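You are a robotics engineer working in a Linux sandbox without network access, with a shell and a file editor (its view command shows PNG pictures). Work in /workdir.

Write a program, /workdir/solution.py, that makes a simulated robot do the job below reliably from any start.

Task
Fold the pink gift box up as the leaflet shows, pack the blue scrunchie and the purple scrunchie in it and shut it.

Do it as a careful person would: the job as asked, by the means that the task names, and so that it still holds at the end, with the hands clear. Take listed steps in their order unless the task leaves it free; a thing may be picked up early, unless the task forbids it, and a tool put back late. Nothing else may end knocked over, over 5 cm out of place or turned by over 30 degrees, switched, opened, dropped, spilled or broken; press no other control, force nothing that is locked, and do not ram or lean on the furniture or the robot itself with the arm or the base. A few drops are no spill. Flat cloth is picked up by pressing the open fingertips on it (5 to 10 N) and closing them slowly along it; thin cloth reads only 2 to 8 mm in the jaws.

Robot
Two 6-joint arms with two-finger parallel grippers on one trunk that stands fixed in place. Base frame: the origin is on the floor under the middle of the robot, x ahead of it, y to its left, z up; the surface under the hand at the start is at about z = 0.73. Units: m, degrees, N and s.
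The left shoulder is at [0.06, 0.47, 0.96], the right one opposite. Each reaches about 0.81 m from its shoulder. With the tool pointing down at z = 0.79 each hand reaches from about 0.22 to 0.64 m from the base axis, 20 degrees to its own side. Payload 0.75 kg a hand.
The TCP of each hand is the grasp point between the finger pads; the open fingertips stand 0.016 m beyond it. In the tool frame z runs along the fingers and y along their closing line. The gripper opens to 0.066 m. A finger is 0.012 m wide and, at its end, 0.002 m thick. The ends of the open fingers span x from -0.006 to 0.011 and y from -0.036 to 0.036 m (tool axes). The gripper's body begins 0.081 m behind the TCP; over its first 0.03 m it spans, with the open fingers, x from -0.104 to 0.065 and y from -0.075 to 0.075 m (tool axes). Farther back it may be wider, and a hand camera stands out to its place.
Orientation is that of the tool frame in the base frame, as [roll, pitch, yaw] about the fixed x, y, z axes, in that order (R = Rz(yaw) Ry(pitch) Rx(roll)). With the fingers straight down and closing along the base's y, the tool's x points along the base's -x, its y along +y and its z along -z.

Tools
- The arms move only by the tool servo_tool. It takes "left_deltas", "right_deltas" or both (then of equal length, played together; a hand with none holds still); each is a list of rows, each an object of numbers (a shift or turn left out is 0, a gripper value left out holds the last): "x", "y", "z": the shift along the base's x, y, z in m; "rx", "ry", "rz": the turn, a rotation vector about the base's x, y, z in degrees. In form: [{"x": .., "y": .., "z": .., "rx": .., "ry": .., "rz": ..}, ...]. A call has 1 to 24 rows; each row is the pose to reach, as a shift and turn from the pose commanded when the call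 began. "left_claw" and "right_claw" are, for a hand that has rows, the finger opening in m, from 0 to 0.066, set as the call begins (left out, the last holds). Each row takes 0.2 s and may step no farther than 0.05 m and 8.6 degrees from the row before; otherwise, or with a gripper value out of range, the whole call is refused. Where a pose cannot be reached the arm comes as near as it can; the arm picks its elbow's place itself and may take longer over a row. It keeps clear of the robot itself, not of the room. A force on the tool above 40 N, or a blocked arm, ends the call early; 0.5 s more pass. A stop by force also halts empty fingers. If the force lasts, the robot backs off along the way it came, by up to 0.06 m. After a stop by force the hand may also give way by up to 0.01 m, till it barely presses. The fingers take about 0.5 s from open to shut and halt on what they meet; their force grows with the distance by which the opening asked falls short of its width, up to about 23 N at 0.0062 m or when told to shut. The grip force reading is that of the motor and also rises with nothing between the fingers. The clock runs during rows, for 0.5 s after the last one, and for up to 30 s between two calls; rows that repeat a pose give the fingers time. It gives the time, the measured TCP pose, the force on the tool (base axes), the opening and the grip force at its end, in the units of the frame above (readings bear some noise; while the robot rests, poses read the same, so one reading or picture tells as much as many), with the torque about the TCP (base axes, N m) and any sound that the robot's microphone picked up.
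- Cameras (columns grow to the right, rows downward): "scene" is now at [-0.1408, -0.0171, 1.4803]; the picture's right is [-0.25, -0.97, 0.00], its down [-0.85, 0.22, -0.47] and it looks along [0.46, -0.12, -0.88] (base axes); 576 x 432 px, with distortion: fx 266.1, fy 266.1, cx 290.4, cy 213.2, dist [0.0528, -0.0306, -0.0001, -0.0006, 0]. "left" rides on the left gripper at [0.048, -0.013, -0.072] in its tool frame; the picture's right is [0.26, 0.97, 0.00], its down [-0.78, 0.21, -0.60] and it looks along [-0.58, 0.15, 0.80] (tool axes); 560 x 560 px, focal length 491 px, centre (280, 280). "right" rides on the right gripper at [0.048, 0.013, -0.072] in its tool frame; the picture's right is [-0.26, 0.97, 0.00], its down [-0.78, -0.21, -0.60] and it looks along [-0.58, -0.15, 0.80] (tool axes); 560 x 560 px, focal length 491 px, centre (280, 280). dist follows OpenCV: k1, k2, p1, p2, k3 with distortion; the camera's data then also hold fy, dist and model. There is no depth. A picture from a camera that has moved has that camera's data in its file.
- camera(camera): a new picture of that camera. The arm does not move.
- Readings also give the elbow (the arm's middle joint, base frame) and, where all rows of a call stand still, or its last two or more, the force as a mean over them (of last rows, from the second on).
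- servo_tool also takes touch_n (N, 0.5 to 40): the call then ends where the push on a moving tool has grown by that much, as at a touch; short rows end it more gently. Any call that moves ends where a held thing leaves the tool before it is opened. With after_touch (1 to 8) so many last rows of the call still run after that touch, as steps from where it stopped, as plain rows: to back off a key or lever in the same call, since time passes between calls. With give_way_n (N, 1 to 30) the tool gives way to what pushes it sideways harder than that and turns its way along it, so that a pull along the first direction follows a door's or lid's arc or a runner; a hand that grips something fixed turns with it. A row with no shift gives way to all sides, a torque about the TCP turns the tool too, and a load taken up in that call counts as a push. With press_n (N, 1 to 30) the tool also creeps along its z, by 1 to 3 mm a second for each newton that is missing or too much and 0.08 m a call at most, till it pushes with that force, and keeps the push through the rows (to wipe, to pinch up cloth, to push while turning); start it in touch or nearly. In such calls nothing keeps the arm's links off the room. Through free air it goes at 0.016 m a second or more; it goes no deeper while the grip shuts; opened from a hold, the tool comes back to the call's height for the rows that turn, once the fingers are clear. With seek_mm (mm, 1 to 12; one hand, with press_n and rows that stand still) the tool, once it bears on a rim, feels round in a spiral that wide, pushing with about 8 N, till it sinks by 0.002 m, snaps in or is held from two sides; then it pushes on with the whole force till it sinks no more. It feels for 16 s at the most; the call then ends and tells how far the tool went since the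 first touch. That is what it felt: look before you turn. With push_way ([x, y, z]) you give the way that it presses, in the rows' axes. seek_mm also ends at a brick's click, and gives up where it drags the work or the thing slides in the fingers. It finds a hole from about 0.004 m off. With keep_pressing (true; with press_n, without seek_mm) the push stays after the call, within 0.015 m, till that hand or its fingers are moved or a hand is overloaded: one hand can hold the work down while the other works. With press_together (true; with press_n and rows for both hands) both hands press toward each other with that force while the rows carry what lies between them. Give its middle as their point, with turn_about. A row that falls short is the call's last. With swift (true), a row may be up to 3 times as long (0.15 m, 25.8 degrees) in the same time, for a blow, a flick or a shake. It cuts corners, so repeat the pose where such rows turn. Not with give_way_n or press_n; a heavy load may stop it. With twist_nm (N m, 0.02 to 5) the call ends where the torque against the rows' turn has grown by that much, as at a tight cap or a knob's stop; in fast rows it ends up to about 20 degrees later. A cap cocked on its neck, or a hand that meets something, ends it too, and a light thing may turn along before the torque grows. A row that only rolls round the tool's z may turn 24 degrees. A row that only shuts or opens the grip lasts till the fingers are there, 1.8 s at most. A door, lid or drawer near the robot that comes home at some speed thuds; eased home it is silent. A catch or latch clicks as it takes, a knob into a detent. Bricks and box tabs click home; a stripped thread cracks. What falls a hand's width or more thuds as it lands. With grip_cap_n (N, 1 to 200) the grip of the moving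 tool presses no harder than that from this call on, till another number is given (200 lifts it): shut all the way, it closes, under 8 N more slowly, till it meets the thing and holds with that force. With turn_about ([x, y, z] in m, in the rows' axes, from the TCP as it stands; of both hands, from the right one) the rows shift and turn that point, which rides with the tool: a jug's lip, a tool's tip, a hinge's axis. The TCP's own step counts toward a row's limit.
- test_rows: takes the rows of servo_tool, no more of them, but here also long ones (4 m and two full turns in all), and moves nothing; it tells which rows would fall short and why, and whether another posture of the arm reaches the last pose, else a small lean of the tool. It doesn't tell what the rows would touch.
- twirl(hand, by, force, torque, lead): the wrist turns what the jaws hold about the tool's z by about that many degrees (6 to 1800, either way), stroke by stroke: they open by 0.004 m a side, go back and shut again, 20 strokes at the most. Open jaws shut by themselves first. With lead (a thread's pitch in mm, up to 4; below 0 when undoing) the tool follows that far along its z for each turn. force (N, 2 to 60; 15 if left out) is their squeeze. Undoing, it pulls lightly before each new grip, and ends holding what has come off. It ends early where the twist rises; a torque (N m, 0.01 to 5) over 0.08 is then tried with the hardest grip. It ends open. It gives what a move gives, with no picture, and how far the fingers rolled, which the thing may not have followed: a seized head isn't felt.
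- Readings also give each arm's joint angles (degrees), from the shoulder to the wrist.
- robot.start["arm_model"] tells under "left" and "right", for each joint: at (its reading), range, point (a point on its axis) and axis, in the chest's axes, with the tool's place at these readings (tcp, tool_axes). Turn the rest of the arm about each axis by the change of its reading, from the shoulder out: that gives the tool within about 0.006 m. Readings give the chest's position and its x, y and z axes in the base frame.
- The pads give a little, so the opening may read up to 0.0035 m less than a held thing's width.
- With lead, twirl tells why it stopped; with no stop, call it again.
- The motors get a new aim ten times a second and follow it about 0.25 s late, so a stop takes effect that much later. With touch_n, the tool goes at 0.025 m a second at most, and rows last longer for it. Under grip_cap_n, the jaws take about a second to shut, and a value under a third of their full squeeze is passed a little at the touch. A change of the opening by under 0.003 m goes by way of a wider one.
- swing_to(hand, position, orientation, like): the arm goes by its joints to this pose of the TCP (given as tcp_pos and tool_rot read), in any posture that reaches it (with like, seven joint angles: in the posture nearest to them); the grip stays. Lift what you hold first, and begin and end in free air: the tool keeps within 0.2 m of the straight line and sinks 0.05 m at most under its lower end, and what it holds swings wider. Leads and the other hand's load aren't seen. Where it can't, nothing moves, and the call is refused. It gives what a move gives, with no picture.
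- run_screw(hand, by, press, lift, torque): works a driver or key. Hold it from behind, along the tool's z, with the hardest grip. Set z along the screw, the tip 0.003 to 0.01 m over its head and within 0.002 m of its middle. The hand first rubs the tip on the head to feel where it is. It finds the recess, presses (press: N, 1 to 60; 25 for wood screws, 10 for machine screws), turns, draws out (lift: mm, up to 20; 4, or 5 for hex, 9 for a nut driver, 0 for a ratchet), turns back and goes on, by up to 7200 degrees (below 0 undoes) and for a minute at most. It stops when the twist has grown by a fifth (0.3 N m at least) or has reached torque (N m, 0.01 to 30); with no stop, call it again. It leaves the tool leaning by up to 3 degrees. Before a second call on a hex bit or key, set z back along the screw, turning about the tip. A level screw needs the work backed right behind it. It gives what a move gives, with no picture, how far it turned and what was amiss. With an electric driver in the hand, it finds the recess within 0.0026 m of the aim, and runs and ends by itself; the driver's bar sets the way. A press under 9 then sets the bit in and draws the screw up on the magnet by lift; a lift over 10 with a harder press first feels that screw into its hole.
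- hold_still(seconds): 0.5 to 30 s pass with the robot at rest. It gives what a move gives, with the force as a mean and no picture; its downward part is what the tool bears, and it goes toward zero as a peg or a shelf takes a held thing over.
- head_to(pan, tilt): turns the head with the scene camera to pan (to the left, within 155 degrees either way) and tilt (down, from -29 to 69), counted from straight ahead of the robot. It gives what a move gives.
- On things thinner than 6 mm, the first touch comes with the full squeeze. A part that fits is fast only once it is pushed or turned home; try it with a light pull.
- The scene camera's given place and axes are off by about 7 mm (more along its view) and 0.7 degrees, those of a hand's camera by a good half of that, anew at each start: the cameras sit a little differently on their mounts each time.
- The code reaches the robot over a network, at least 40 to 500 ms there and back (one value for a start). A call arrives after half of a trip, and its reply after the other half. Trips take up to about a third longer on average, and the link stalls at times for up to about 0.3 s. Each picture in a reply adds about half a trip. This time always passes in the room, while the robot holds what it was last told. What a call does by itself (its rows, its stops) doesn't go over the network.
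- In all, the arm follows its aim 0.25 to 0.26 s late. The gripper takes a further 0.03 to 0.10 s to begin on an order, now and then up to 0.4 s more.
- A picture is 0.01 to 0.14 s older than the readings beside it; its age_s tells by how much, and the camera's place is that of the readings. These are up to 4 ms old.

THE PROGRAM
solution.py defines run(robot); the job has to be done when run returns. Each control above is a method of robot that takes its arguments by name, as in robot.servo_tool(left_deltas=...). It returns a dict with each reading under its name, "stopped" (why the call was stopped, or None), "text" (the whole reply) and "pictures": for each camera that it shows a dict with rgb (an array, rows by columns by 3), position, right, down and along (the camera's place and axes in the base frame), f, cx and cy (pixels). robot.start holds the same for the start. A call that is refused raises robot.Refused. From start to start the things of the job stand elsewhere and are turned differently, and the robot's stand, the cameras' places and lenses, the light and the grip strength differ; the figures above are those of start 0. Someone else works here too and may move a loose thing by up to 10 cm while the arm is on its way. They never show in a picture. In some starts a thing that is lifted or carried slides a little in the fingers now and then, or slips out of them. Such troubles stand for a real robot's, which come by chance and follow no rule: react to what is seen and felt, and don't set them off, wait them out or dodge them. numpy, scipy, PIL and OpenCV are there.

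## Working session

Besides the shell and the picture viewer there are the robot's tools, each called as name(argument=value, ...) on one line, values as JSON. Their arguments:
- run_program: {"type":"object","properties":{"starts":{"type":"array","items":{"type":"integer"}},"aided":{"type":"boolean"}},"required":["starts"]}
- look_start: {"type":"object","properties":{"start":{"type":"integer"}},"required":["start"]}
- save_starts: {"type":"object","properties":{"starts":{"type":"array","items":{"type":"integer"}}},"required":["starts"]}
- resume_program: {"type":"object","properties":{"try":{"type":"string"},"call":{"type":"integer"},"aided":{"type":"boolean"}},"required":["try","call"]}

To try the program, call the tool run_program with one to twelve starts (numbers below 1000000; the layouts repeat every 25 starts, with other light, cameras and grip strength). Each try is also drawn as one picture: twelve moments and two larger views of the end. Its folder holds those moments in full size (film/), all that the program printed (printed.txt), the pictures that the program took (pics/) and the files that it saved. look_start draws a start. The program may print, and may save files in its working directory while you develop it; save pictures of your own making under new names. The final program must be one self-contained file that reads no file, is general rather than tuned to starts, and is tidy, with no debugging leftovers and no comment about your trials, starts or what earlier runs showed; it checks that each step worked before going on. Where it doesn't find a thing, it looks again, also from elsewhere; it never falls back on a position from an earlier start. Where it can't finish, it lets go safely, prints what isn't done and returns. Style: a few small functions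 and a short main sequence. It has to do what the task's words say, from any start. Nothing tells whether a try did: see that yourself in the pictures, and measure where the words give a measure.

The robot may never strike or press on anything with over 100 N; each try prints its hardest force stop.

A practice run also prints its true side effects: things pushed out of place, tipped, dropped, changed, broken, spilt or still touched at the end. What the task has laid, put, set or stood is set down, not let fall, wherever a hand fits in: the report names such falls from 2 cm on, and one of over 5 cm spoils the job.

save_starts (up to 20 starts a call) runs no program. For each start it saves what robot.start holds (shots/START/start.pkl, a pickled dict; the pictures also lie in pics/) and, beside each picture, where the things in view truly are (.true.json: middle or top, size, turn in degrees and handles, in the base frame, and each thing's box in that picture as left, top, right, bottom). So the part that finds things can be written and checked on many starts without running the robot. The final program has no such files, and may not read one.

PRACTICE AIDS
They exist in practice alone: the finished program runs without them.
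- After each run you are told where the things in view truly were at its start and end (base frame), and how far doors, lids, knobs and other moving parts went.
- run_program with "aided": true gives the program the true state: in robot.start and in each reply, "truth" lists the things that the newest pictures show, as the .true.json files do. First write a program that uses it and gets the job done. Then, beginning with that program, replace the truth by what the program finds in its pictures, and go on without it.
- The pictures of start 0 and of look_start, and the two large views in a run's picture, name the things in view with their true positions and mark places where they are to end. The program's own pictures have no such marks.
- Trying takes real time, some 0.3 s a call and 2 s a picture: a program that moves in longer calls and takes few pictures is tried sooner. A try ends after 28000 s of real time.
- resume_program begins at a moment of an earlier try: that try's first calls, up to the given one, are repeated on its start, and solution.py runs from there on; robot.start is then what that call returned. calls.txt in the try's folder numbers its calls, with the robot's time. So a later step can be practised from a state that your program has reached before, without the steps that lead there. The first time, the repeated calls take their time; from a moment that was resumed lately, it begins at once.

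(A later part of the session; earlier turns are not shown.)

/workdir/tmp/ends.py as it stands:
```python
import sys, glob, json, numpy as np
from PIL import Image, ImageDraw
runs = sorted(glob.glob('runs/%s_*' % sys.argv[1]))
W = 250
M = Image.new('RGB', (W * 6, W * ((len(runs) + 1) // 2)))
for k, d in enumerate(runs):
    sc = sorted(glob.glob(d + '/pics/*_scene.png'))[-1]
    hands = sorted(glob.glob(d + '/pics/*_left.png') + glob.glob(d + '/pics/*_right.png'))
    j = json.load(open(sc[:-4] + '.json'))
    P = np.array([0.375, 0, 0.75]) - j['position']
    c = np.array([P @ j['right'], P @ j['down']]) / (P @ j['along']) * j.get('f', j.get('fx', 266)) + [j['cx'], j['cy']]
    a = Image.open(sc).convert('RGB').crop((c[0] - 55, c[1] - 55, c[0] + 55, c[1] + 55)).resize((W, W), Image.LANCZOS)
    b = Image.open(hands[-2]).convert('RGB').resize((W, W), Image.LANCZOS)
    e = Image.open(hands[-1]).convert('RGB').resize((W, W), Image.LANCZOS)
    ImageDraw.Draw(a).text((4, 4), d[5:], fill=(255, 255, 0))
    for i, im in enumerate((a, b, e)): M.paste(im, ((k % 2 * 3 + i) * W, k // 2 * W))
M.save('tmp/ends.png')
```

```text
truly, at the start (base frame, m): pink gift box middle [0.457, 0.003, 0.731], turned -14.0 degrees; blue scrunchie middle [0.675, 0.277, 0.739], turned -141.0 degrees; pink gift box inside top [0.457, 0.004, 0.733], turned -14.0 degrees; purple scrunchie middle [0.36, -0.304, 0.739], turned -122.0 degrees; pink gift box left front ear middle [0.327, -0.058, 0.731], turned to -0.0 degrees (shut 90.0, open 0.0); pink gift box inner wall middle [0.422, -0.137, 0.731], turned to -0.0 degrees (shut 90.0, open 0.0); pink gift box wall top middle [0.428, -0.111, 0.731], turned to -0.0 degrees (shut 90.0, open 0.0); pink gift box front wall middle [0.435, -0.084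, 0.731], turned to -0.0 degrees (shut 90.0, open 0.0); pink gift box left side middle [0.349, 0.03, 0.731], turned to -0.0 degrees (shut 90.0, open 0.0); pink gift box left back ear middle [0.37, 0.115, 0.731], turned to 0.0 degrees (shut 90.0, open 0.0); pink gift box left lid wing middle [0.402, 0.197, 0.731], turned to 0.0 degrees (shut 90.0, open 0.0); pink gift box right front ear middle [0.543, -0.112, 0.731], turned to -0.0 degrees (shut 90.0, open 0.0); pink gift box back wall middle [0.478, 0.089, 0.731], turned to -0.0 degrees (shut 90.0, open 0.0); pink gift box lid middle [0.498, 0.17, 0.731], turned to -0.0 degrees (shut 90.0, open 0.0); pink gift box right side middle [0.565, -0.024, 0.731], turned to -0.0 degrees (shut 90.0, open 0.0); pink gift box lid flap middle [0.517, 0.246, 0.731], turned to 0.0 degrees (shut 90.0, open 0.0)
truly, at the end (base frame, m): blue shorts middle [0.401, 0.571, 0.748], its own corners (two of the hem, then the upper outer ends) [[0.413, 0.688, 0.76], [0.401, 0.54, 0.731], [0.39, 0.614, 0.732], [0.453, 0.642, 0.766]], the middle of its top edge [0.447, 0.664, 0.732], 30% lying open; pink gift box wall top middle [0.376, -0.11, 0.781], turned to 80.6 degrees (shut 90.0, open 0.0); pink gift box inner wall middle [0.376, -0.107, 0.757], turned to 98.4 degrees (shut 90.0, open 0.0); pink gift box lid flap middle [0.376, -0.102, 0.759], turned to 86.9 degrees (shut 90.0, open 0.0); pink gift box left side middle [0.289, -0.051, 0.756], turned to 89.9 degrees (shut 90.0, open 0.0); pink gift box lid middle [0.375, -0.042, 0.78], turned to 92.8 degrees (shut 90.0, open 0.0); pink gift box right lid wing middle [0.456, -0.044, 0.762], turned to 94.5 degrees (shut 90.0, open 0.0); pink gift box right side middle [0.461, -0.048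, 0.756], turned to 91.4 degrees (shut 90.0, open 0.0); folded blue shorts middle [0.649, 0.573, 0.753], turned -89.0 degrees; folded blue shorts middle [0.638, 0.562, 0.737], turned -91.0 degrees
truly, parts that move: pink gift box left front ear turns from 90 (shut) to 0 (open) degrees: -0 at the start, -78.9 to 172 on the way, 89.6 at the end; pink gift box inner wall turns from 90 (shut) to 0 (open) degrees: -0 at the start, -0 to 154.9 on the way, 98.4 at the end; pink gift box wall top turns from 90 (shut) to 0 (open) degrees: -0 at the start, -0.2 to 82.7 on the way, 80.6 at the end; pink gift box front wall turns from 90 (shut) to 0 (open) degrees: -0 at the start, -0.2 to 90.6 on the way, 89.5 at the end; pink gift box left side turns from 90 (shut) to 0 (open) degrees: -0 at the start, -0 to 161.3 on the way, 89.9 at the end; pink gift box left back ear turns from 90 (shut) to 0 (open) degrees: 0 at the start, -78.8 to 172 on the way, 91.4 at the end; pink gift box left lid wing turns from 90 (shut) to 0 (open) degrees: 0 at the start, 0 to 172 on the way, 94.4 at the end; pink gift box right front ear turns from 90 (shut) to 0 (open) degrees: -0 at the start, -77 to 172 on the way, 89.6 at the end
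```

```bash
cd /workdir && ls runs/071_start614 runs/071_start614/pics | tail -50; cat runs/071_start614/printed.txt; tail -90 runs/071_start614/calls.txt | cut -c1-200; python3 tmp/ends.py 071
```

```text
603_scene.json
603_scene.png
607_right.json
607_right.png
612_scene.json
612_scene.png
613_scene.json
613_scene.png
614_scene.json
614_scene.png
618_right.json
618_right.png
623_scene.json
623_scene.png
624_scene.json
624_scene.png
625_scene.json
625_scene.png
629_right.json
629_right.png
634_scene.json
634_scene.png
635_scene.json
635_scene.png
636_scene.json
636_scene.png
640_right.json
640_right.png
645_scene.json
645_scene.png
646_scene.json
646_scene.png
647_scene.json
647_scene.png
651_right.json
651_right.png
656_scene.json
656_scene.png
657_scene.json
657_scene.png
658_scene.json
658_scene.png
662_right.json
662_right.png
667_scene.json
667_scene.png
668_scene.json
668_scene.png
669_scene.json
669_scene.png
Stopped (Unfinished: packing the scrunchies). Not done: the scrunchies, the lid.
531 1000.1 s servo_tool
532 1000.3 s camera
533 1003.1 s servo_tool
534 1007.9 s servo_tool
535 1009.1 s servo_tool
536 1010.3 s servo_tool
537 1010.6 s camera
538 1011.5 s camera
539 1011.9 s camera
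540 1017.0 s servo_tool
541 1019.2 s servo_tool
542 1020.4 s servo_tool
543 1020.7 s camera
544 1023.6 s servo_tool
545 1028.5 s servo_tool
546 1029.7 s servo_tool
547 1030.9 s servo_tool
548 1031.2 s camera
549 1032.1 s camera
550 1032.5 s camera
551 1037.6 s servo_tool
552 1039.8 s servo_tool
553 1041.0 s servo_tool
554 1041.3 s camera
555 1044.0 s servo_tool
556 1048.9 s servo_tool
557 1050.2 s servo_tool
558 1051.4 s servo_tool
559 1051.6 s camera
560 1052.5 s camera
561 1052.9 s camera
562 1057.9 s servo_tool
563 1060.1 s servo_tool
564 1061.3 s servo_tool
565 1061.6 s camera
566 1064.4 s servo_tool
567 1069.3 s servo_tool
568 1070.5 s servo_tool
569 1071.7 s servo_tool
570 1071.9 s camera
571 1072.8 s camera
572 1073.2 s camera
573 1078.3 s servo_tool
574 1080.6 s servo_tool
575 1081.8 s servo_tool
576 1082.0 s camera
577 1084.8 s servo_tool
578 1089.7 s servo_tool
579 1090.9 s servo_tool
580 1092.0 s servo_tool
581 1092.4 s camera
582 1093.2 s camera
583 1093.6 s camera
584 1098.7 s servo_tool
585 1100.9 s servo_tool
586 1102.1 s servo_tool
587 1102.4 s camera
588 1105.2 s servo_tool
589 1110.0 s servo_tool
590 1111.2 s servo_tool
591 1112.4 s servo_tool
592 1112.7 s camera
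593 1113.5 s camera
594 1113.9 s camera
595 1119.0 s servo_tool
596 1121.3 s servo_tool
597 1122.5 s servo_tool
598 1122.8 s camera
599 1125.5 s servo_tool
600 1130.4 s servo_tool
601 1131.6 s servo_tool
602 1132.9 s servo_tool
603 1133.1 s camera
604 1134.2 s camera
605 1134.6 s camera
606 1139.7 s servo_tool
607 1141.8 s servo_tool
608 1143.1 s servo_tool
609 1143.4 s camera
610 1146.1 s servo_tool
611 1151.0 s servo_tool
612 1152.2 s servo_tool
613 1153.3 s servo_tool
614 1153.6 s camera
615 1154.5 s camera
616 1155.0 s camera
617 1156.3 s servo_tool
618 1157.5 s servo_tool
619 1158.7 s servo_tool
620 1159.9 s servo_tool
```

View /workdir/runs/071_start614/film.png

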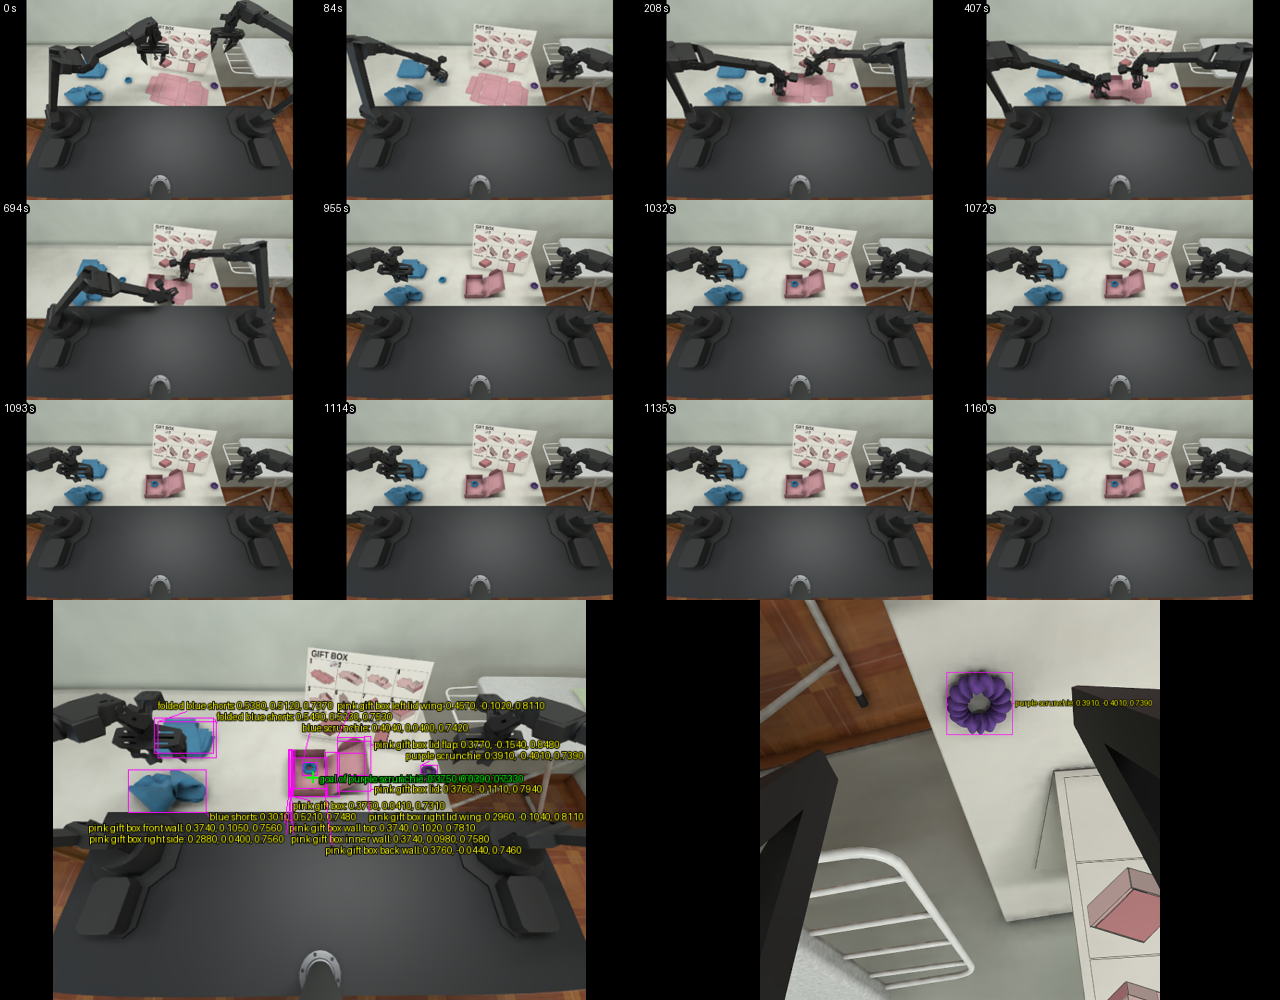

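```bash
cd /workdir && grep -n "def scrunchie" -B25 -A45 src/b_eyes.py; python3 mont.py tmp/m.png 3 0.8 runs/071_start614/pics/607_right.png runs/071_start614/pics/618_right.png runs/071_start614/pics/614_scene.png
```

```text
337-    def table_view(self, shot, image, cell=4):
338-        """An image as it falls on the table, and the places of its cells."""
339-        places = np.stack(np.meshgrid(np.arange(0, 900, cell), np.arange(-640, 640, cell), indexing='ij'), -1)
340-        pixels = shot.project(self.camera(shot), np.dstack([places, 0 * places[..., 0]]))[0]
341-        return sample(image.astype(np.float32), pixels, 1), places
342-
343-    def search(self, shot, yaws, cell=4, half=90):
344-        """Searches the whole scene picture for the box as it is now folded."""
345-        view, places = self.table_view(shot, 1.0 * shot.pink - 0.7 * shot.table, cell)
346-        view, best = np.pad(view, half), (-np.inf, None)
347-        eye = self.camera(shot)[:3, 3] - [*self.x[BOX][:2], 0]
348-        for yaw in yaws:
349-            points = placed(panel_frames(flat(0, 0, yaw), self.x[FOLDS]))
350-            shadow = eye[:2] + (points[:, :2] - eye[:2]) * eye[2] / (eye[2] - points[:, 2:])
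351-            mask = painted((2 * half + 1,) * 2, shadow[:, ::-1] / cell + half, points[:, 2] < 1e3).astype(np.float32)
352-            score = cv2.matchTemplate(view, 2 * mask - cv2.dilate(mask, np.ones((9, 9))), cv2.TM_CCORR)
353-            if score.max() > best[0]:
354-                best = score.max(), (*places[np.unravel_index(score.argmax(), score.shape)], yaw)
355-        before = self.x.copy(), self.P.copy()
356-        self.assume(BOX, best[1], SPREAD[BOX])
357-        if self.see(shot):
358-            return True
359-        self.x, self.P = before
360-        return False
361-
362:    def scrunchie(self, shot, colour):
363-        """The middle of a whole ring of that colour and the right size, or None."""
364-        mask = cv2.morphologyEx(shot.colour[colour].astype(np.uint8), cv2.MORPH_CLOSE, np.ones((3, 3)))
365-        found = []
366-        for outline in cv2.findContours(mask, cv2.RETR_EXTERNAL, cv2.CHAIN_APPROX_NONE)[0]:
367-            pixels = outline[:, 0].astype(float)
368-            if len(pixels) < 16 or pixels.min() < 1 or (pixels > np.array(mask.shape[::-1]) - 2).any():
369-                continue
370-            hull = cv2.convexHull(shot.drop(self.camera(shot), pixels, 9.5).astype(np.float32))
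371-            middle, size, _ = cv2.fitEllipse(hull) if len(hull) > 5 else ((0, 0), (0, 0), 0)
372-            if 42 < min(size) and max(size) < 85 and 150 < middle[0] < 850 and abs(middle[1]) < 650:
373-                found.append((np.abs(np.subtract(size, 58)).sum(), middle))
374-        return np.array(min(found)[1]) if found else None
375-
376-
```

View /workdir/tmp/m.png

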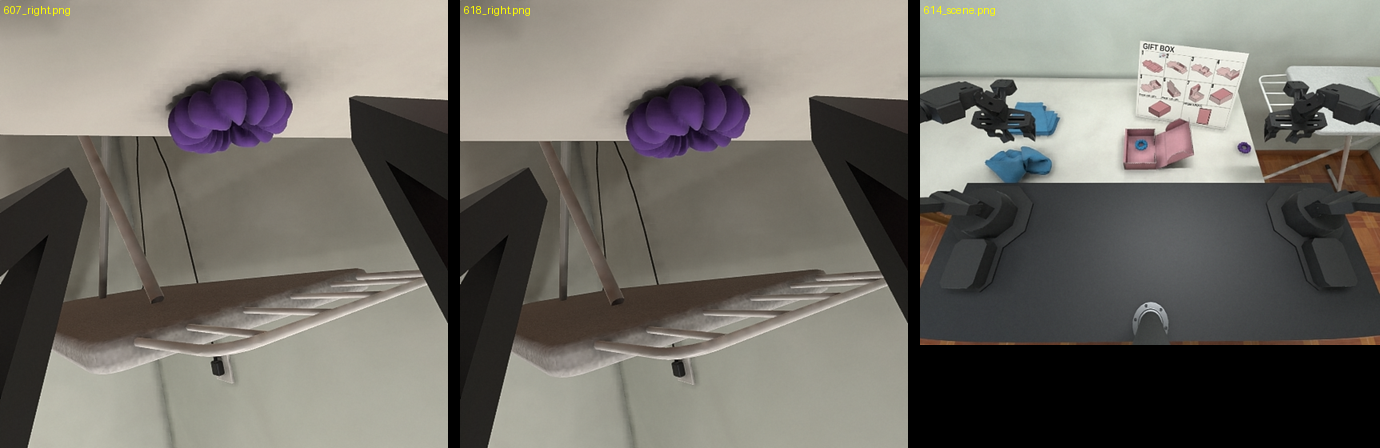

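View /workdir/tmp/ends.png

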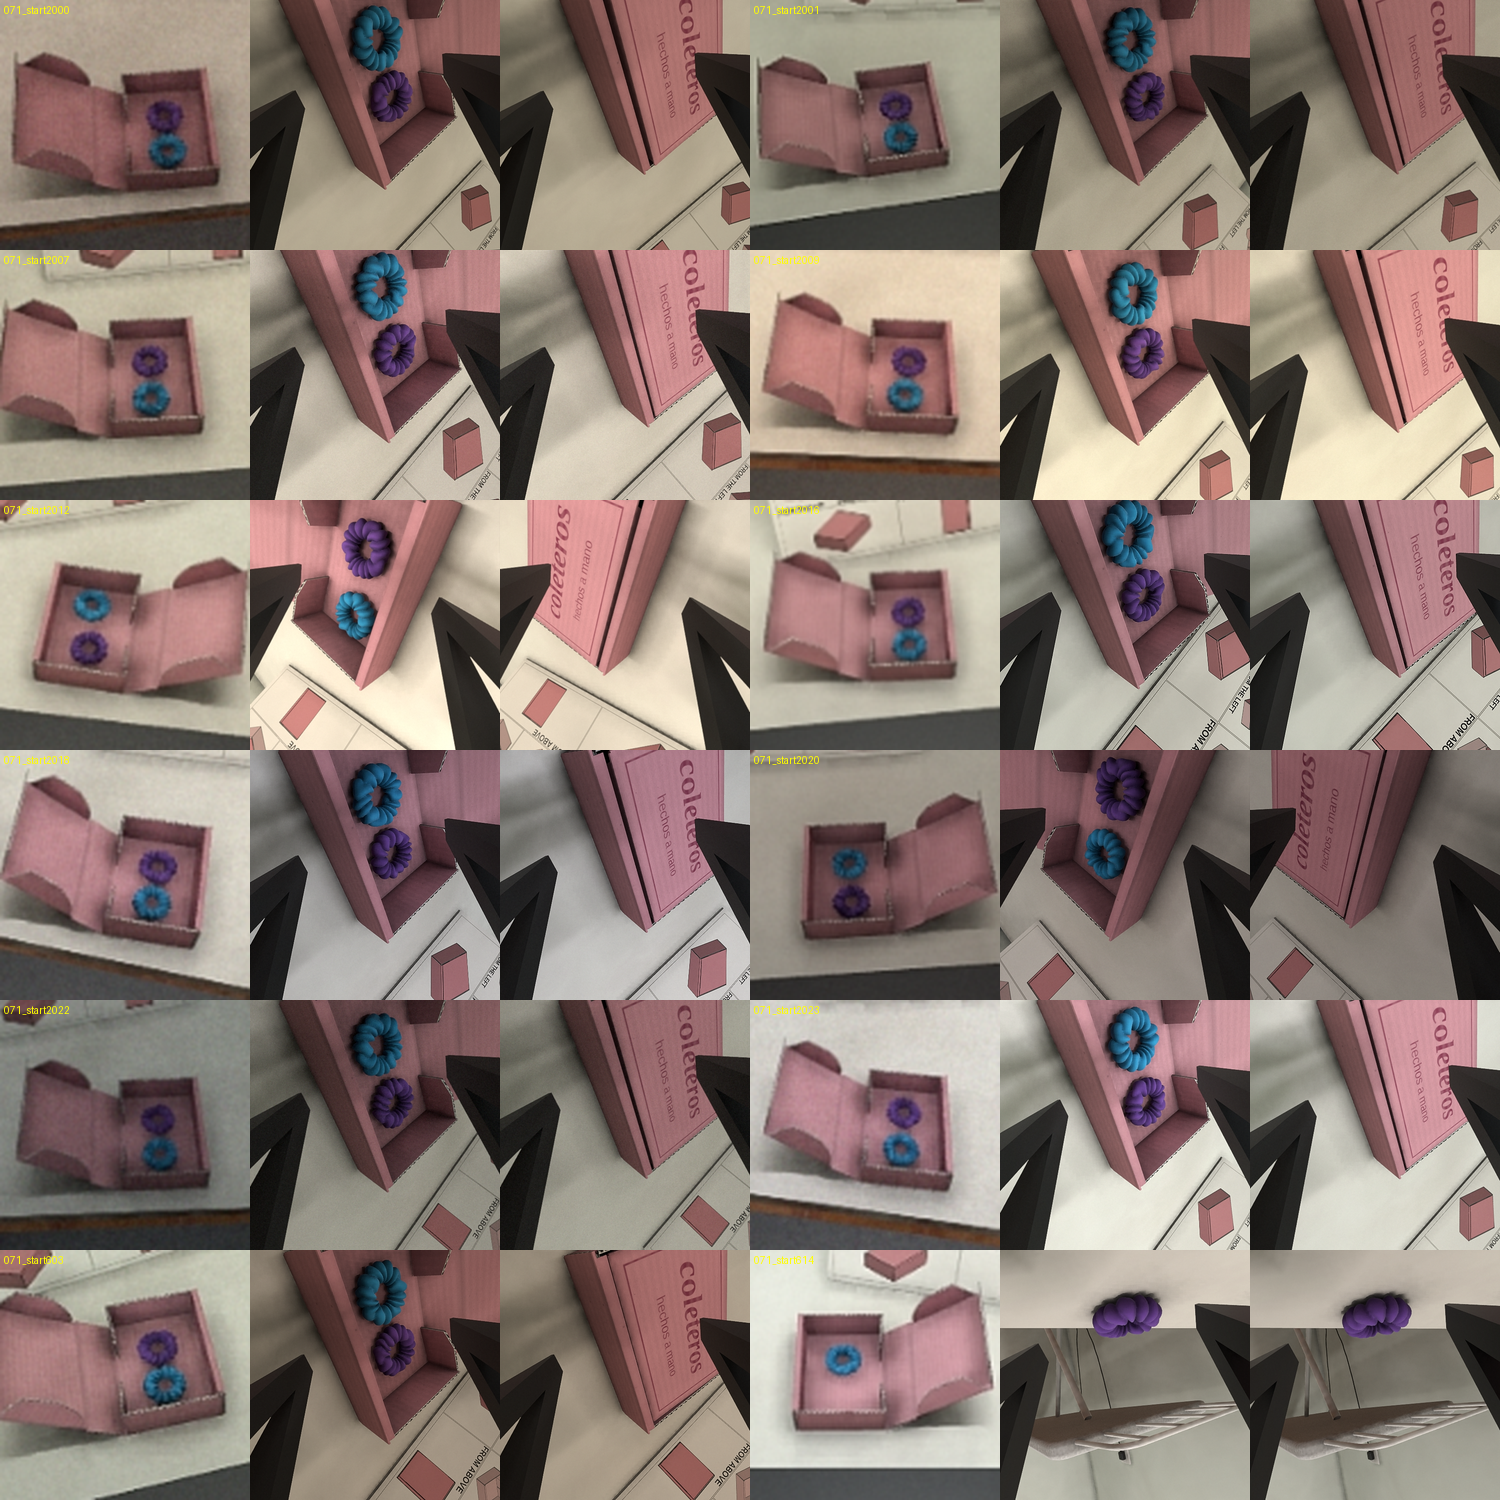

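```bash
cd /workdir && sed -n 1,140p src/b_eyes.py; cat runs/071_start614/pics/607_right.json; ls tmp/*.py
```

```text
# ---------------------------------------------------------------- the blank

CARD, WALL = 3.0, 50.5  # thickness of the card, height of the folded walls' upper creases
Panel = namedtuple('Panel', 'parent crease out outline')


def both_halves(*half):
    return [*half, *[(-x, y) for x, y in half[::-1]]]


def blank_panels():
    panels = {
        'base': Panel(None, (0, 0), (0, 1), both_halves((86.5, -64.1), (86.5, 64.1))),
        'front': Panel('base', (0, -64.1), (0, -1), both_halves((89, -64.1), (89, -112.9))),
        'top': Panel('front', (0, -112.9), (0, -1), both_halves((85, -112.9), (85, -119.9))),
        'inner': Panel('top', (0, -119.9), (0, -1), both_halves((83, -119.9), (80.5, -166.7))),
        'back': Panel('base', (0, 64.1), (0, 1), both_halves((87, 64.1), (87, 113.1))),
        'lid': Panel('back', (0, 113.1), (0, 1), both_halves((82, 113.1), (82, 231.1))),
        'flap': Panel('lid', (0, 231.1), (0, 1), both_halves((76, 231.1), (65.7, 270.4)))}
    far = {
        'side': Panel('base', (86.5, 0), (1, 0), [(86.5, -60.7), (135.5, -60.7), (135.5, 60.7), (86.5, 60.7)]),
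        'front ear': Panel('side', (0, -60.7), (0, -1),
                           [(90, -60.7), (133.3, -60.7), (133, -101), (123.5, -120), (90, -120)]),
        'back ear': Panel('side', (0, 60.7), (0, 1), [(90, 60.7), (133.3, 60.7), (133, 97.5), (123.5, 116), (90, 116)]),
        'wing': Panel('lid', (82, 0), (1, 0), [(82, 223.5), (122.6, 207.7), (122.4, 163), (113.2, 144.9),
                                               (102.6, 130.3), (92.6, 121.8), (82, 118.8)]),
        'tab': Panel('inner', (0, -166.7), (0, -1), [(32, -166.7), (65, -166.7), (65, -169.6), (32, -169.6)])}
    for side, flip in (('near ', np.array([-1, 1])), ('far ', np.array([1, 1]))):
        for name, p in far.items():
            parent = side + p.parent if p.parent in far else p.parent
            panels[side + name] = Panel(parent, p.crease * flip, p.out * flip, p.outline * flip)
    return panels


def outline_points():
    """Points on both faces' outlines, the edges' directions there and the panels that they belong to."""
    rows = []
    for k, panel in enumerate(PANELS.values()):
        corners = np.array(panel.outline, float)
        for a, b in zip(corners, np.roll(corners, 1, axis=0)):
            length = norm(b - a)
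            for t in np.linspace(0, 1, int(length / 4) + 1, endpoint=False):
                rows += [(*(a + (b - a) * t), z, 1, *((b - a) / length), 0, 0, k, t > 0) for z in (0, CARD)]
    rows = np.array(rows)
    return rows[:, :4], rows[:, 4:8], rows[:, 8].astype(int), rows[:, 9] > 0


PANELS = blank_panels()
POINTS, TANGENTS, OWNER, OFF_CORNER = outline_points()
FOLD = {name: i for i, name in enumerate(PANELS)}


def panel_frames(box, folds):
    frames = {None: box}
    for (name, p), angle in zip(PANELS.items(), folds):
        R, crease = rotm((p.out[1] * angle, -p.out[0] * angle, 0)), np.array([*p.crease, CARD / 2])
        frames[name] = frames[p.parent] @ frame(crease - R @ crease, R)
    return np.array([frames[name] for name in PANELS])


def placed(frames, chosen=slice(None), points=POINTS):
    return np.einsum('nij,nj->ni', frames[OWNER[chosen]], points[chosen])[:, :3]


def facing(frames, eye):
    """Which outline points belong to the faces turned towards the eye."""
    upper = np.einsum('ni,ni->n', eye - frames[:, :3, 3], frames[:, :3, 2]) > CARD / 2
    return upper[OWNER] == (POINTS[:, 2] > 0)


# ---------------------------------------------------------------- pictures

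def table_tint(tints, usual):
    """The table's tint among those of the bright pixels: near the camera's usual one, else the least red."""
    if usual is None:
        pale = tints[norm(tints, axis=1) < 0.5]
        usual = np.median(pale[pale[:, 0] < np.percentile(pale[:, 0], 10) + 0.12], axis=0)
    grey = (np.abs(tints - usual) < 0.14).all(1)
    return np.median(tints[grey], axis=0) if grey.mean() > 0.08 else usual


class Shot:
    """A picture with its camera's data and its pixels sorted by colour."""

    def __init__(self, name, picture, mirror, q, white):
        self.name, self.q = name, q
        self.f, self.centre = picture['f'], np.array([picture['cx'], picture['cy']])
        self.dist = picture.get('dist', np.zeros(5))
        axes = np.array([picture[k] for k in ('right', 'down', 'along')]).T
        self.pose = frame(mirror @ (np.array(picture['position']) * 1e3 - TABLE), mirror @ axes)
        self.blur = 2 if name == 'scene' else 4
        rgb = cv2.GaussianBlur(picture['rgb'].astype(np.float32), (0, 0), self.blur / 4) + 6
        self.light = rgb.mean(-1) / np.percentile(rgb.mean(-1), 95)
        red, blue = np.log(rgb[..., 0] / rgb[..., 1]), np.log(rgb[..., 2] / rgb[..., 1])
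        self.white = table_tint(np.dstack([red, blue])[self.light > 0.65], white)
        red, blue = red - self.white[0], blue - self.white[1]
        self.red = red
        self.pink = (red > np.interp(self.light, [0.17, 0.2, 0.4], [1, 0.3, 0.16])) & (red < 0.75)
        self.pink &= (blue > 0.15 * red - 0.06) & (blue < 0.7 * red + 0.04)
        self.table = (np.abs(red) < 0.12) & (np.abs(blue) < 0.13) & (self.light > (0.52 if name == 'scene' else 0.38))
        self.colour = {'blue': (red < -0.3) & (blue > 0.12) & (self.light > 0.12),
                       'purple': (red > 0.13) & (blue > 0.3) & (blue > red) & (self.light > 0.12)}

    def project(self, camera, points):
        """Pixels and depths of points."""
        P = (points - camera[:3, 3]) @ camera[:3, :3]
        xy = P[..., :2] / np.maximum(P[..., 2:], 5)
        r2 = np.minimum((xy ** 2).sum(-1, keepdims=True), 2.5)
        return xy * (1 + self.dist[0] * r2 + self.dist[1] * r2 * r2) * self.f + self.centre, P[..., 2]

    def drop(self, camera, pixels, height):
        """Where the rays of these pixels reach that height."""
        seen = xy = (pixels - self.centre) / self.f
        for _ in range(4):
            r2 = (xy ** 2).sum(-1, keepdims=True)
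            xy = seen / (1 + self.dist[0] * r2 + self.dist[1] * r2 * r2)
        rays = np.c_[xy, np.ones(len(xy))] @ camera[:3, :3].T
        return camera[:2, 3] + rays[:, :2] * (camera[2, 3] - height) / np.maximum(-rays[:, 2:], 1e-3)

    def fingertip(self, near):
        """The upper inner corner of the dark finger near that pixel."""
        u, v = np.maximum(near.astype(int) - 70, 0)
        patch = self.light[v:v + 140, u:u + 140]
        dark = (patch < np.percentile(patch, [10, 65]).mean()).astype(np.uint8)
        _, labels, stats, _ = cv2.connectedComponentsWithStats(cv2.morphologyEx(dark, cv2.MORPH_OPEN, np.ones((3, 3))))
        rows, columns = np.nonzero(labels == np.r_[0, stats[1:, cv2.CC_STAT_AREA]].argmax())
        k = np.argmin(rows + 0.7 * np.sign(near[0] - self.centre[0]) * columns)
        return np.array([u + columns[k], v + rows[k]])

    def edges(self, pixels, normals, reach):
        """Offsets along the normals to the next step from card to table (nan where there is none)."""
        k, half = self.blur, self.blur // 4 + 1
        s = np.arange(-reach, reach + 1)
        line = pixels[:, None] + normals[:, None] * np.arange(-reach - k, reach + k + 1)[:, None]
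        red, pink, table = sample(self.red, line, 1), sample(self.pink, line), sample(self.table, line)
        fall = red[:, k - half:-k - half] - red[:, k + half:red.shape[1] - k + half]
        score = np.maximum(fall, 0) * pink[:, :-2 * k] * table[:, 2 * k:]
        best = s[(score * (1 - 0.5 * np.abs(s) / reach)).argmax(1)]
        weight = score ** 2 * (np.abs(s - best[:, None]) <= 2)
        return np.where(score.max(1) > 0.05, weight @ s / (weight.sum(1) + 1e-9), np.nan)
{"position": [0.2811, -0.2592, 0.7974], "right": [0.7988, 0.5784, 0.1651], "down": [-0.1051, -0.1362, 0.9851], "along": [0.5923, -0.8043, -0.048], "f": 491.2, "cx": 280.0, "cy": 280.0, "age_s": 0.091}tmp/cast.py
tmp/cls.py
tmp/col.py
tmp/e1.py
tmp/e2.py
tmp/e3.py
tmp/e4.py
tmp/edges.py
tmp/edges2.py
tmp/ends.py
tmp/final.py
tmp/final_066.py
tmp/final_071.py
tmp/fl.py
tmp/fs.py
tmp/l2.py
tmp/msol.py
tmp/q1.py
tmp/r.py
tmp/rl.py
tmp/t2.py
tmp/t_eyes.py
tmp/tri.py
tmp/unused.py
tmp/wt.py
```

```bash
cd /workdir && sed -n 1,330p src/c_rig.py
```

```text
# ---------------------------------------------------------------- the robot

OPEN, FULL_GRIP = 66, 200
AXES = ('x', 'y', 'z', 'rx', 'ry', 'rz')
REACH = 568  # from the shoulder to the wrist
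BODY = [(0, 75, -95), (0, -75, -95), (65, 0, -85), (-104, 0, -100)]  # the gripper's corners, from the fingertips


def leaning(x, y, camera=180):
    """Fingers down, leaning towards +x and +y by these angles, with the camera on the side of that azimuth."""
    along = np.array([sin(x) / cos(x), sin(y) / cos(y), -1])
    along /= norm(along)
    across = np.array([sin(camera), -cos(camera), 0])
    across -= along * (across @ along)
    across /= norm(across)
    return np.c_[np.cross(across, along), across, along]


def pointing(x, y, z, R):
    """The pose that puts the middle of the fingertips there."""
    return frame((x, y, z), R) @ shift(x=-2.5)


def above(pose, height):
    return shift(z=max(0, height - pose[2, 3])) @ pose


class Hand:
    """An arm with soft joints, aimed so that sag, friction and a wanted push are allowed for."""

    def __init__(self, rig, name, reply):
        self.rig, self.eyes, self.name = rig, rig.eyes, name
        self.real = name if rig.mirror[1, 1] > 0 else OTHER[name]
        self.load, self.trim, self.drift = np.zeros(3), np.zeros(6), np.zeros(6)
        self.claw, self.bias, self.unsure = OPEN, 0.0, True
        self.read(reply)
        self.goal = self.sent = self.command = self.q

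    def read(self, reply):
        """Takes the joint angles, refined by the more finely read tool position."""
        M = self.rig.mirror
        q = np.delete(reply[self.real + '_joint angles'], 2) * SIGNS[self.name]
        R = Rotation.from_euler('xyz', reply[self.real + '_tool_rot'], degrees=True).as_matrix()
        seen = frame(M @ (np.array(reply[self.real + '_tcp_pos']) * 1e3 - TABLE), M @ R @ M)
        weight = np.repeat([0.4, 1], 3)

        def error(joints):
            return between(seen, tcp(self.name, joints)) * weight

        J = jacobian(error, q, range(6), [0.01] * 6)
        self.q = q - np.linalg.solve(J.T @ J + np.eye(6), J.T @ error(q))
        self.width = reply[self.real + '_width'] * 1e3
        self.force = M @ reply[self.real + '_contact_force']  #D

    def pose(self, q):
        """The fingertips' pose in the box's frame."""
        T = tcp(self.name, q + self.eyes.errors(self.name))
        return inv(self.eyes.box()) @ shift(z=self.bias) @ T @ shift(z=TIP)

    def at(self):
        return self.pose(self.q)

    def aim(self):
        return self.pose(self.goal)

    def solve(self, pose):
        T = shift(z=-self.bias) @ self.eyes.box() @ pose @ shift(z=-TIP)
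        return joints_for(self.name, T) - self.eyes.errors(self.name)

    def stretch(self, pose):
        return apply(self.eyes.box() @ pose, (0, 0, -WRIST - TIP)) - SHOULDER[self.name]

    def strain(self, pose):
        """By how much a pose is too far away, too near the robot's own stand or too straight in the wrist."""
        if norm(self.stretch(pose)) > REACH:
            return norm(self.stretch(pose)) - REACH
        body = apply(self.eyes.box() @ pose, BODY)
        return max(0, np.minimum(195 - body[:, 0], 125 - body[:, 2]).max(), 18 - self.solve(pose)[4])

    def within_reach(self, pose):
        out = self.stretch(pose)
        back = out * [1, 1, 0] * min(0, np.sqrt(REACH ** 2 - out[2] ** 2) / norm(out[:2]) - 1)
        return shift(*back @ self.eyes.box()[:3, :3]) @ pose

    def drive(self, q):
        """The joint command that brings the arm to q."""
        frames = chain(self.name, q)
        weight, push = gravity(frames), torques(frames, apply(frames[-1], (0, 0, WRIST + TIP)), self.load)
        self.goal, q = q, q + self.trim + push / STIFFNESS
        self.drift, self.sent = np.clip(self.drift + (q - self.sent) / 0.1, -1, 1), q
        sag = [0, -0.2 - 0.155 * weight[1], -0.08 * weight[2], -2.4 * weight[3], -0.12, 0]
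        friction = [0.15, 0.43 + 0.09 * abs(weight[1] - push[1]), 0.42, 0.05, 0.18, 0.15]
        return q + sag + friction * self.drift

    def swing(self, q):
        """Sends the arm to q outright, which also makes its command known."""
        self.trim, self.load, self.sent = np.zeros(6), np.zeros(3), self.q
        self.command = self.drive(q)
        T, M = tcp(self.name, self.command), self.rig.mirror
        try:
            self.rig.take(self.rig.robot.swing_to(
                hand=self.real, position=((M @ T[:3, 3] + TABLE) / 1e3).tolist(),
                orientation=Rotation.from_matrix(M @ T[:3, :3] @ M).as_euler('xyz', degrees=True).tolist(),
                like=np.insert(self.command * SIGNS[self.name], 2, 0).tolist()))
            self.unsure = bool(self.rig.reply['stopped'])
        except self.rig.robot.Refused:
            log('swing refused', self.name)  #D
            self.sent, self.unsure = self.q, True
            self.command = self.drive(self.q)

    def line(self, poses, step=20):
        path, A = [], self.aim()
        for B in poses:
            d, n = between(A, B), steps(A, B, step, 4)
            for part in np.outer(np.arange(1, n + 1) / n, d):
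                path.append(self.solve(frame(A[:3, 3] + part[:3], rotm(part[3:]) @ A[:3, :3])))
            A = B
        return path

    def go(self, *poses, load=None, claw=None, cap=None, fix=0, step=20):
        """Moves in straight lines. load: the push in N, downwards or a vector; fix: mm of lag to make up for."""
        self.trim = self.trim + 0.9 * (self.goal - self.q) if fix else np.zeros(6)
        self.trim *= min(1, fix / (1e-9 + norm(between(self.aim(), self.pose(self.goal + self.trim))[:3])))
        if load is not None:
            self.load = self.eyes.box()[:3, :3] @ (load if np.ndim(load) else -load * EZ)
        if claw is not None:
            self.claw = claw
        self.eyes.touched = True
        self.rig.play({self: self.line(poses, step)}, **({'grip_cap_n': cap} if cap else {}))

    def stay(self, rows=2, **options):
        self.go(*[self.aim()] * rows, **options)

    def rise(self, height=80):
        pose = self.aim()
        if pose[2, 3] < height - 15 or self.load.any():
            self.go(pose, above(pose, min(height, pose[2, 3] + 8)), above(pose, height), load=0)

    def travel(self, pose, claw=None, height=80):
        """Goes to a pose by way of that height."""
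        self.rise(height)
        a, b = self.goal, self.solve(above(pose, height))
        n = max(steps(self.aim(), self.pose(b), 28, 5.5), int(np.abs(b - a).max() / 6) + 1)
        self.trim, self.claw = np.zeros(6), self.claw if claw is None else claw
        floor = min(self.aim()[2, 3], height)
        path = [self.solve(above(self.pose(a + (b - a) * k / n), floor)) for k in range(1, n)]
        self.rig.play({self: path + [b, b]})
        if self.unsure or norm(between(self.pose(b), self.at())[:3]) > 6:
            log('resync', self.name, self.unsure, between(self.pose(b), self.at()))  #D
            self.swing(self.q)
            self.rig.play({self: [b, b]})
        if norm(between(self.pose(b), self.at())[:3]) > 15:
            raise Blocked(self.name)
        if pose[2, 3] < height:
            self.go(pose)

    def back_out(self):
        """Lets go of whatever the fingers hold and draws them out lengthwise."""
        with suppress(Blocked):
            if self.load.any() or self.aim()[2, 3] < 75:
                self.go(self.at(), self.at(), load=0, claw=min(OPEN, self.width + 12), cap=FULL_GRIP)
                self.go(self.aim() @ shift(z=-45), step=10)
            self.park(height=120)

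    def park(self, x=290, height=80):
        spot = frame((x, np.sign(SHOULDER[self.name][1]) * 400, 200), leaning(10, 0))
        self.travel(inv(self.eyes.box()) @ spot, height=height)

    def inspect(self, pose, *doubted, height=80):
        """Looks at the box from a pose, following it if it has been moved."""
        for x, z in ((0, 0), (10, 0), (-10, 25), (0, 25)):
            self.travel(self.within_reach(above(shift(x=x) @ pose, height + z)), OPEN, height)
            before, shot = self.eyes.box(), self.rig.shoot(self.name)
            aim = self.aim(); keep(self.rig, doubted)  #D
            seen = self.eyes.see(shot, doubted)
            seen = seen_log(self, seen, aim, doubted)  #D
            if not seen:
                self.rig.find_box()
            elif norm(between(before, self.eyes.box())[:3]) < 20:
                return shot
        raise Unfinished('the box could not be made out')


class Rig:
    """Both hands and the cameras."""

    def __init__(self, robot):
        self.robot, self.reply = robot, robot.start
        self.clicked, self.edge, self.ends = False, 250, {}
        self.orient(1)

    def orient(self, way):
        """Starts afresh in the world as it is (1) or mirrored (-1)."""
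        self.eyes, self.mirror = Eyes(), np.diag([1.0, way, 1.0])
        self.left, self.right = self.hands = [Hand(self, name, self.reply) for name in SHOULDER]
        self.white = {}
        for hand in self.hands:
            hand.swing(hand.q)

    def take(self, reply):
        self.reply, self.clicked = reply, self.clicked or 'click' in reply['text']
        for hand in self.hands:
            hand.read(reply)
        took(reply)  #D

    def shoot(self, name):
        hand = getattr(self, name, None)
        real = hand.real if hand else name
        reply = self.robot.camera(camera=real)
        took(reply)  #D
        DBG['shot'] = name, reply['pictures'][real], self.mirror, hand.q if hand else None, self.white.get(name)  #D
        shot = Shot(name, reply['pictures'][real], self.mirror, hand.q if hand else None, self.white.get(name))
        self.white.setdefault(name, shot.white)
        return shot

    def views(self):
        """Scene pictures: as things stand, then with the hands out of the way, then with the head turned."""
        yield self.shoot('scene')
        for x, pan in ((290, None), (400, 15), (260, -15)):
            for hand in self.hands:
                hand.park(x, 150)
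            if pan:
                self.take(self.robot.head_to(pan=pan, tilt=58))
            yield self.shoot('scene')

    def find_box(self, turn=40):
        for shot in self.views():
            keep(self, ())  #D
            found = self.eyes.search(shot, self.eyes.x[BOX][2] + np.arange(-turn, turn, 4))
            log('search', found, self.eyes.last, self.eyes.x[BOX])  #D
            if found:
                return shot
        raise Unfinished('the box was not found')

    def rows(self, paths):
        """Joint commands in steps that the robot takes, each with the index of the waypoint it leads to."""
        rows, old = [], [hand.command for hand in paths]
        for i in range(max(map(len, paths.values()))):
            new = [hand.drive(path[min(i, len(path) - 1)]) for hand, path in paths.items()]
            n = max(steps(tcp(hand.name, a), tcp(hand.name, b), 40, 7.5) for hand, a, b in zip(paths, old, new))
            rows += [(i, [a + (b - a) * k / n for a, b in zip(old, new)]) for k in range(1, n + 1)]
            old = new
        return rows

    def send(self, hands, rows, options):
        m, arguments = self.mirror[1, 1], dict(options)
        for k, hand in enumerate(hands):
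            start, hand.command = tcp(hand.name, hand.command), rows[-1][1][k]
            deltas = [between(start, tcp(hand.name, row[k])) * [1e-3, m * 1e-3, 1e-3, m, 1, m] for _, row in rows]
            arguments[hand.real + '_deltas'] = [dict(zip(AXES, delta.tolist())) for delta in deltas]
            arguments[hand.real + '_claw'] = float(hand.claw) / 1e3
        self.take(self.robot.servo_tool(**arguments))

    def play(self, paths, tries=4, **options):
        """Runs joint paths. Card that slides out of the jaws or a row that falls short is no reason to give up."""
        rows = self.rows(paths)
        for k in range(0, len(rows), 24):
            self.send(paths, rows[k:k + 24], options)
            why = self.reply['stopped'] or ''
            if why or 'out of reach' in self.reply['text']:
                self.recover(paths)
                if not tries or why and 'left the tool' not in why:
                    raise Blocked(*[hand.name for hand in paths])
                row = re.search(r'row (\d+)', why)
                done = min(k + (int(row.group(1)) if row else 24), len(rows))
                if why or done < len(rows):
                    rest = {hand: path[min(rows[done - 1][0], len(path) - 1):] for hand, path in paths.items()}
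                    self.play(rest, tries - 1, **options)
                return

    def recover(self, moving):
        """A stop resets both arms' commands: sets them anew and lets a holding hand press again."""
        aims = [(hand, hand.goal, hand.load) for hand in sorted(self.hands, key=lambda h: h not in moving)]
        for _ in range(4):
            stopped = False
            for hand, goal, load in aims:
                self.reply = dict(self.reply, stopped=None)
                hand.swing(hand.q)
                hand.load = load * min(1, 20 / (norm(load) + 1e-9))
                if hand not in moving and not self.reply['stopped']:
                    self.send([hand], self.rows({hand: [goal] * 2}), {})
                stopped |= bool(self.reply['stopped'])
            if not stopped:
                return
        for hand in self.hands:
            hand.unsure = True

    def repeat(self, what, done, action, tries=4):
        """Acts till a check finds the step done. Blocked hands back out, and the check comes again."""
        for n in range(tries + 1):
            try:
                if done():
                    return
                if n < tries:
                    action()
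            except Blocked as blocked:
                log('BLOCKED', what, blocked)  #D
                for hand in sorted(self.hands, key=lambda h: h.name not in blocked.args):
                    hand.back_out()
        raise Unfinished(what)
```

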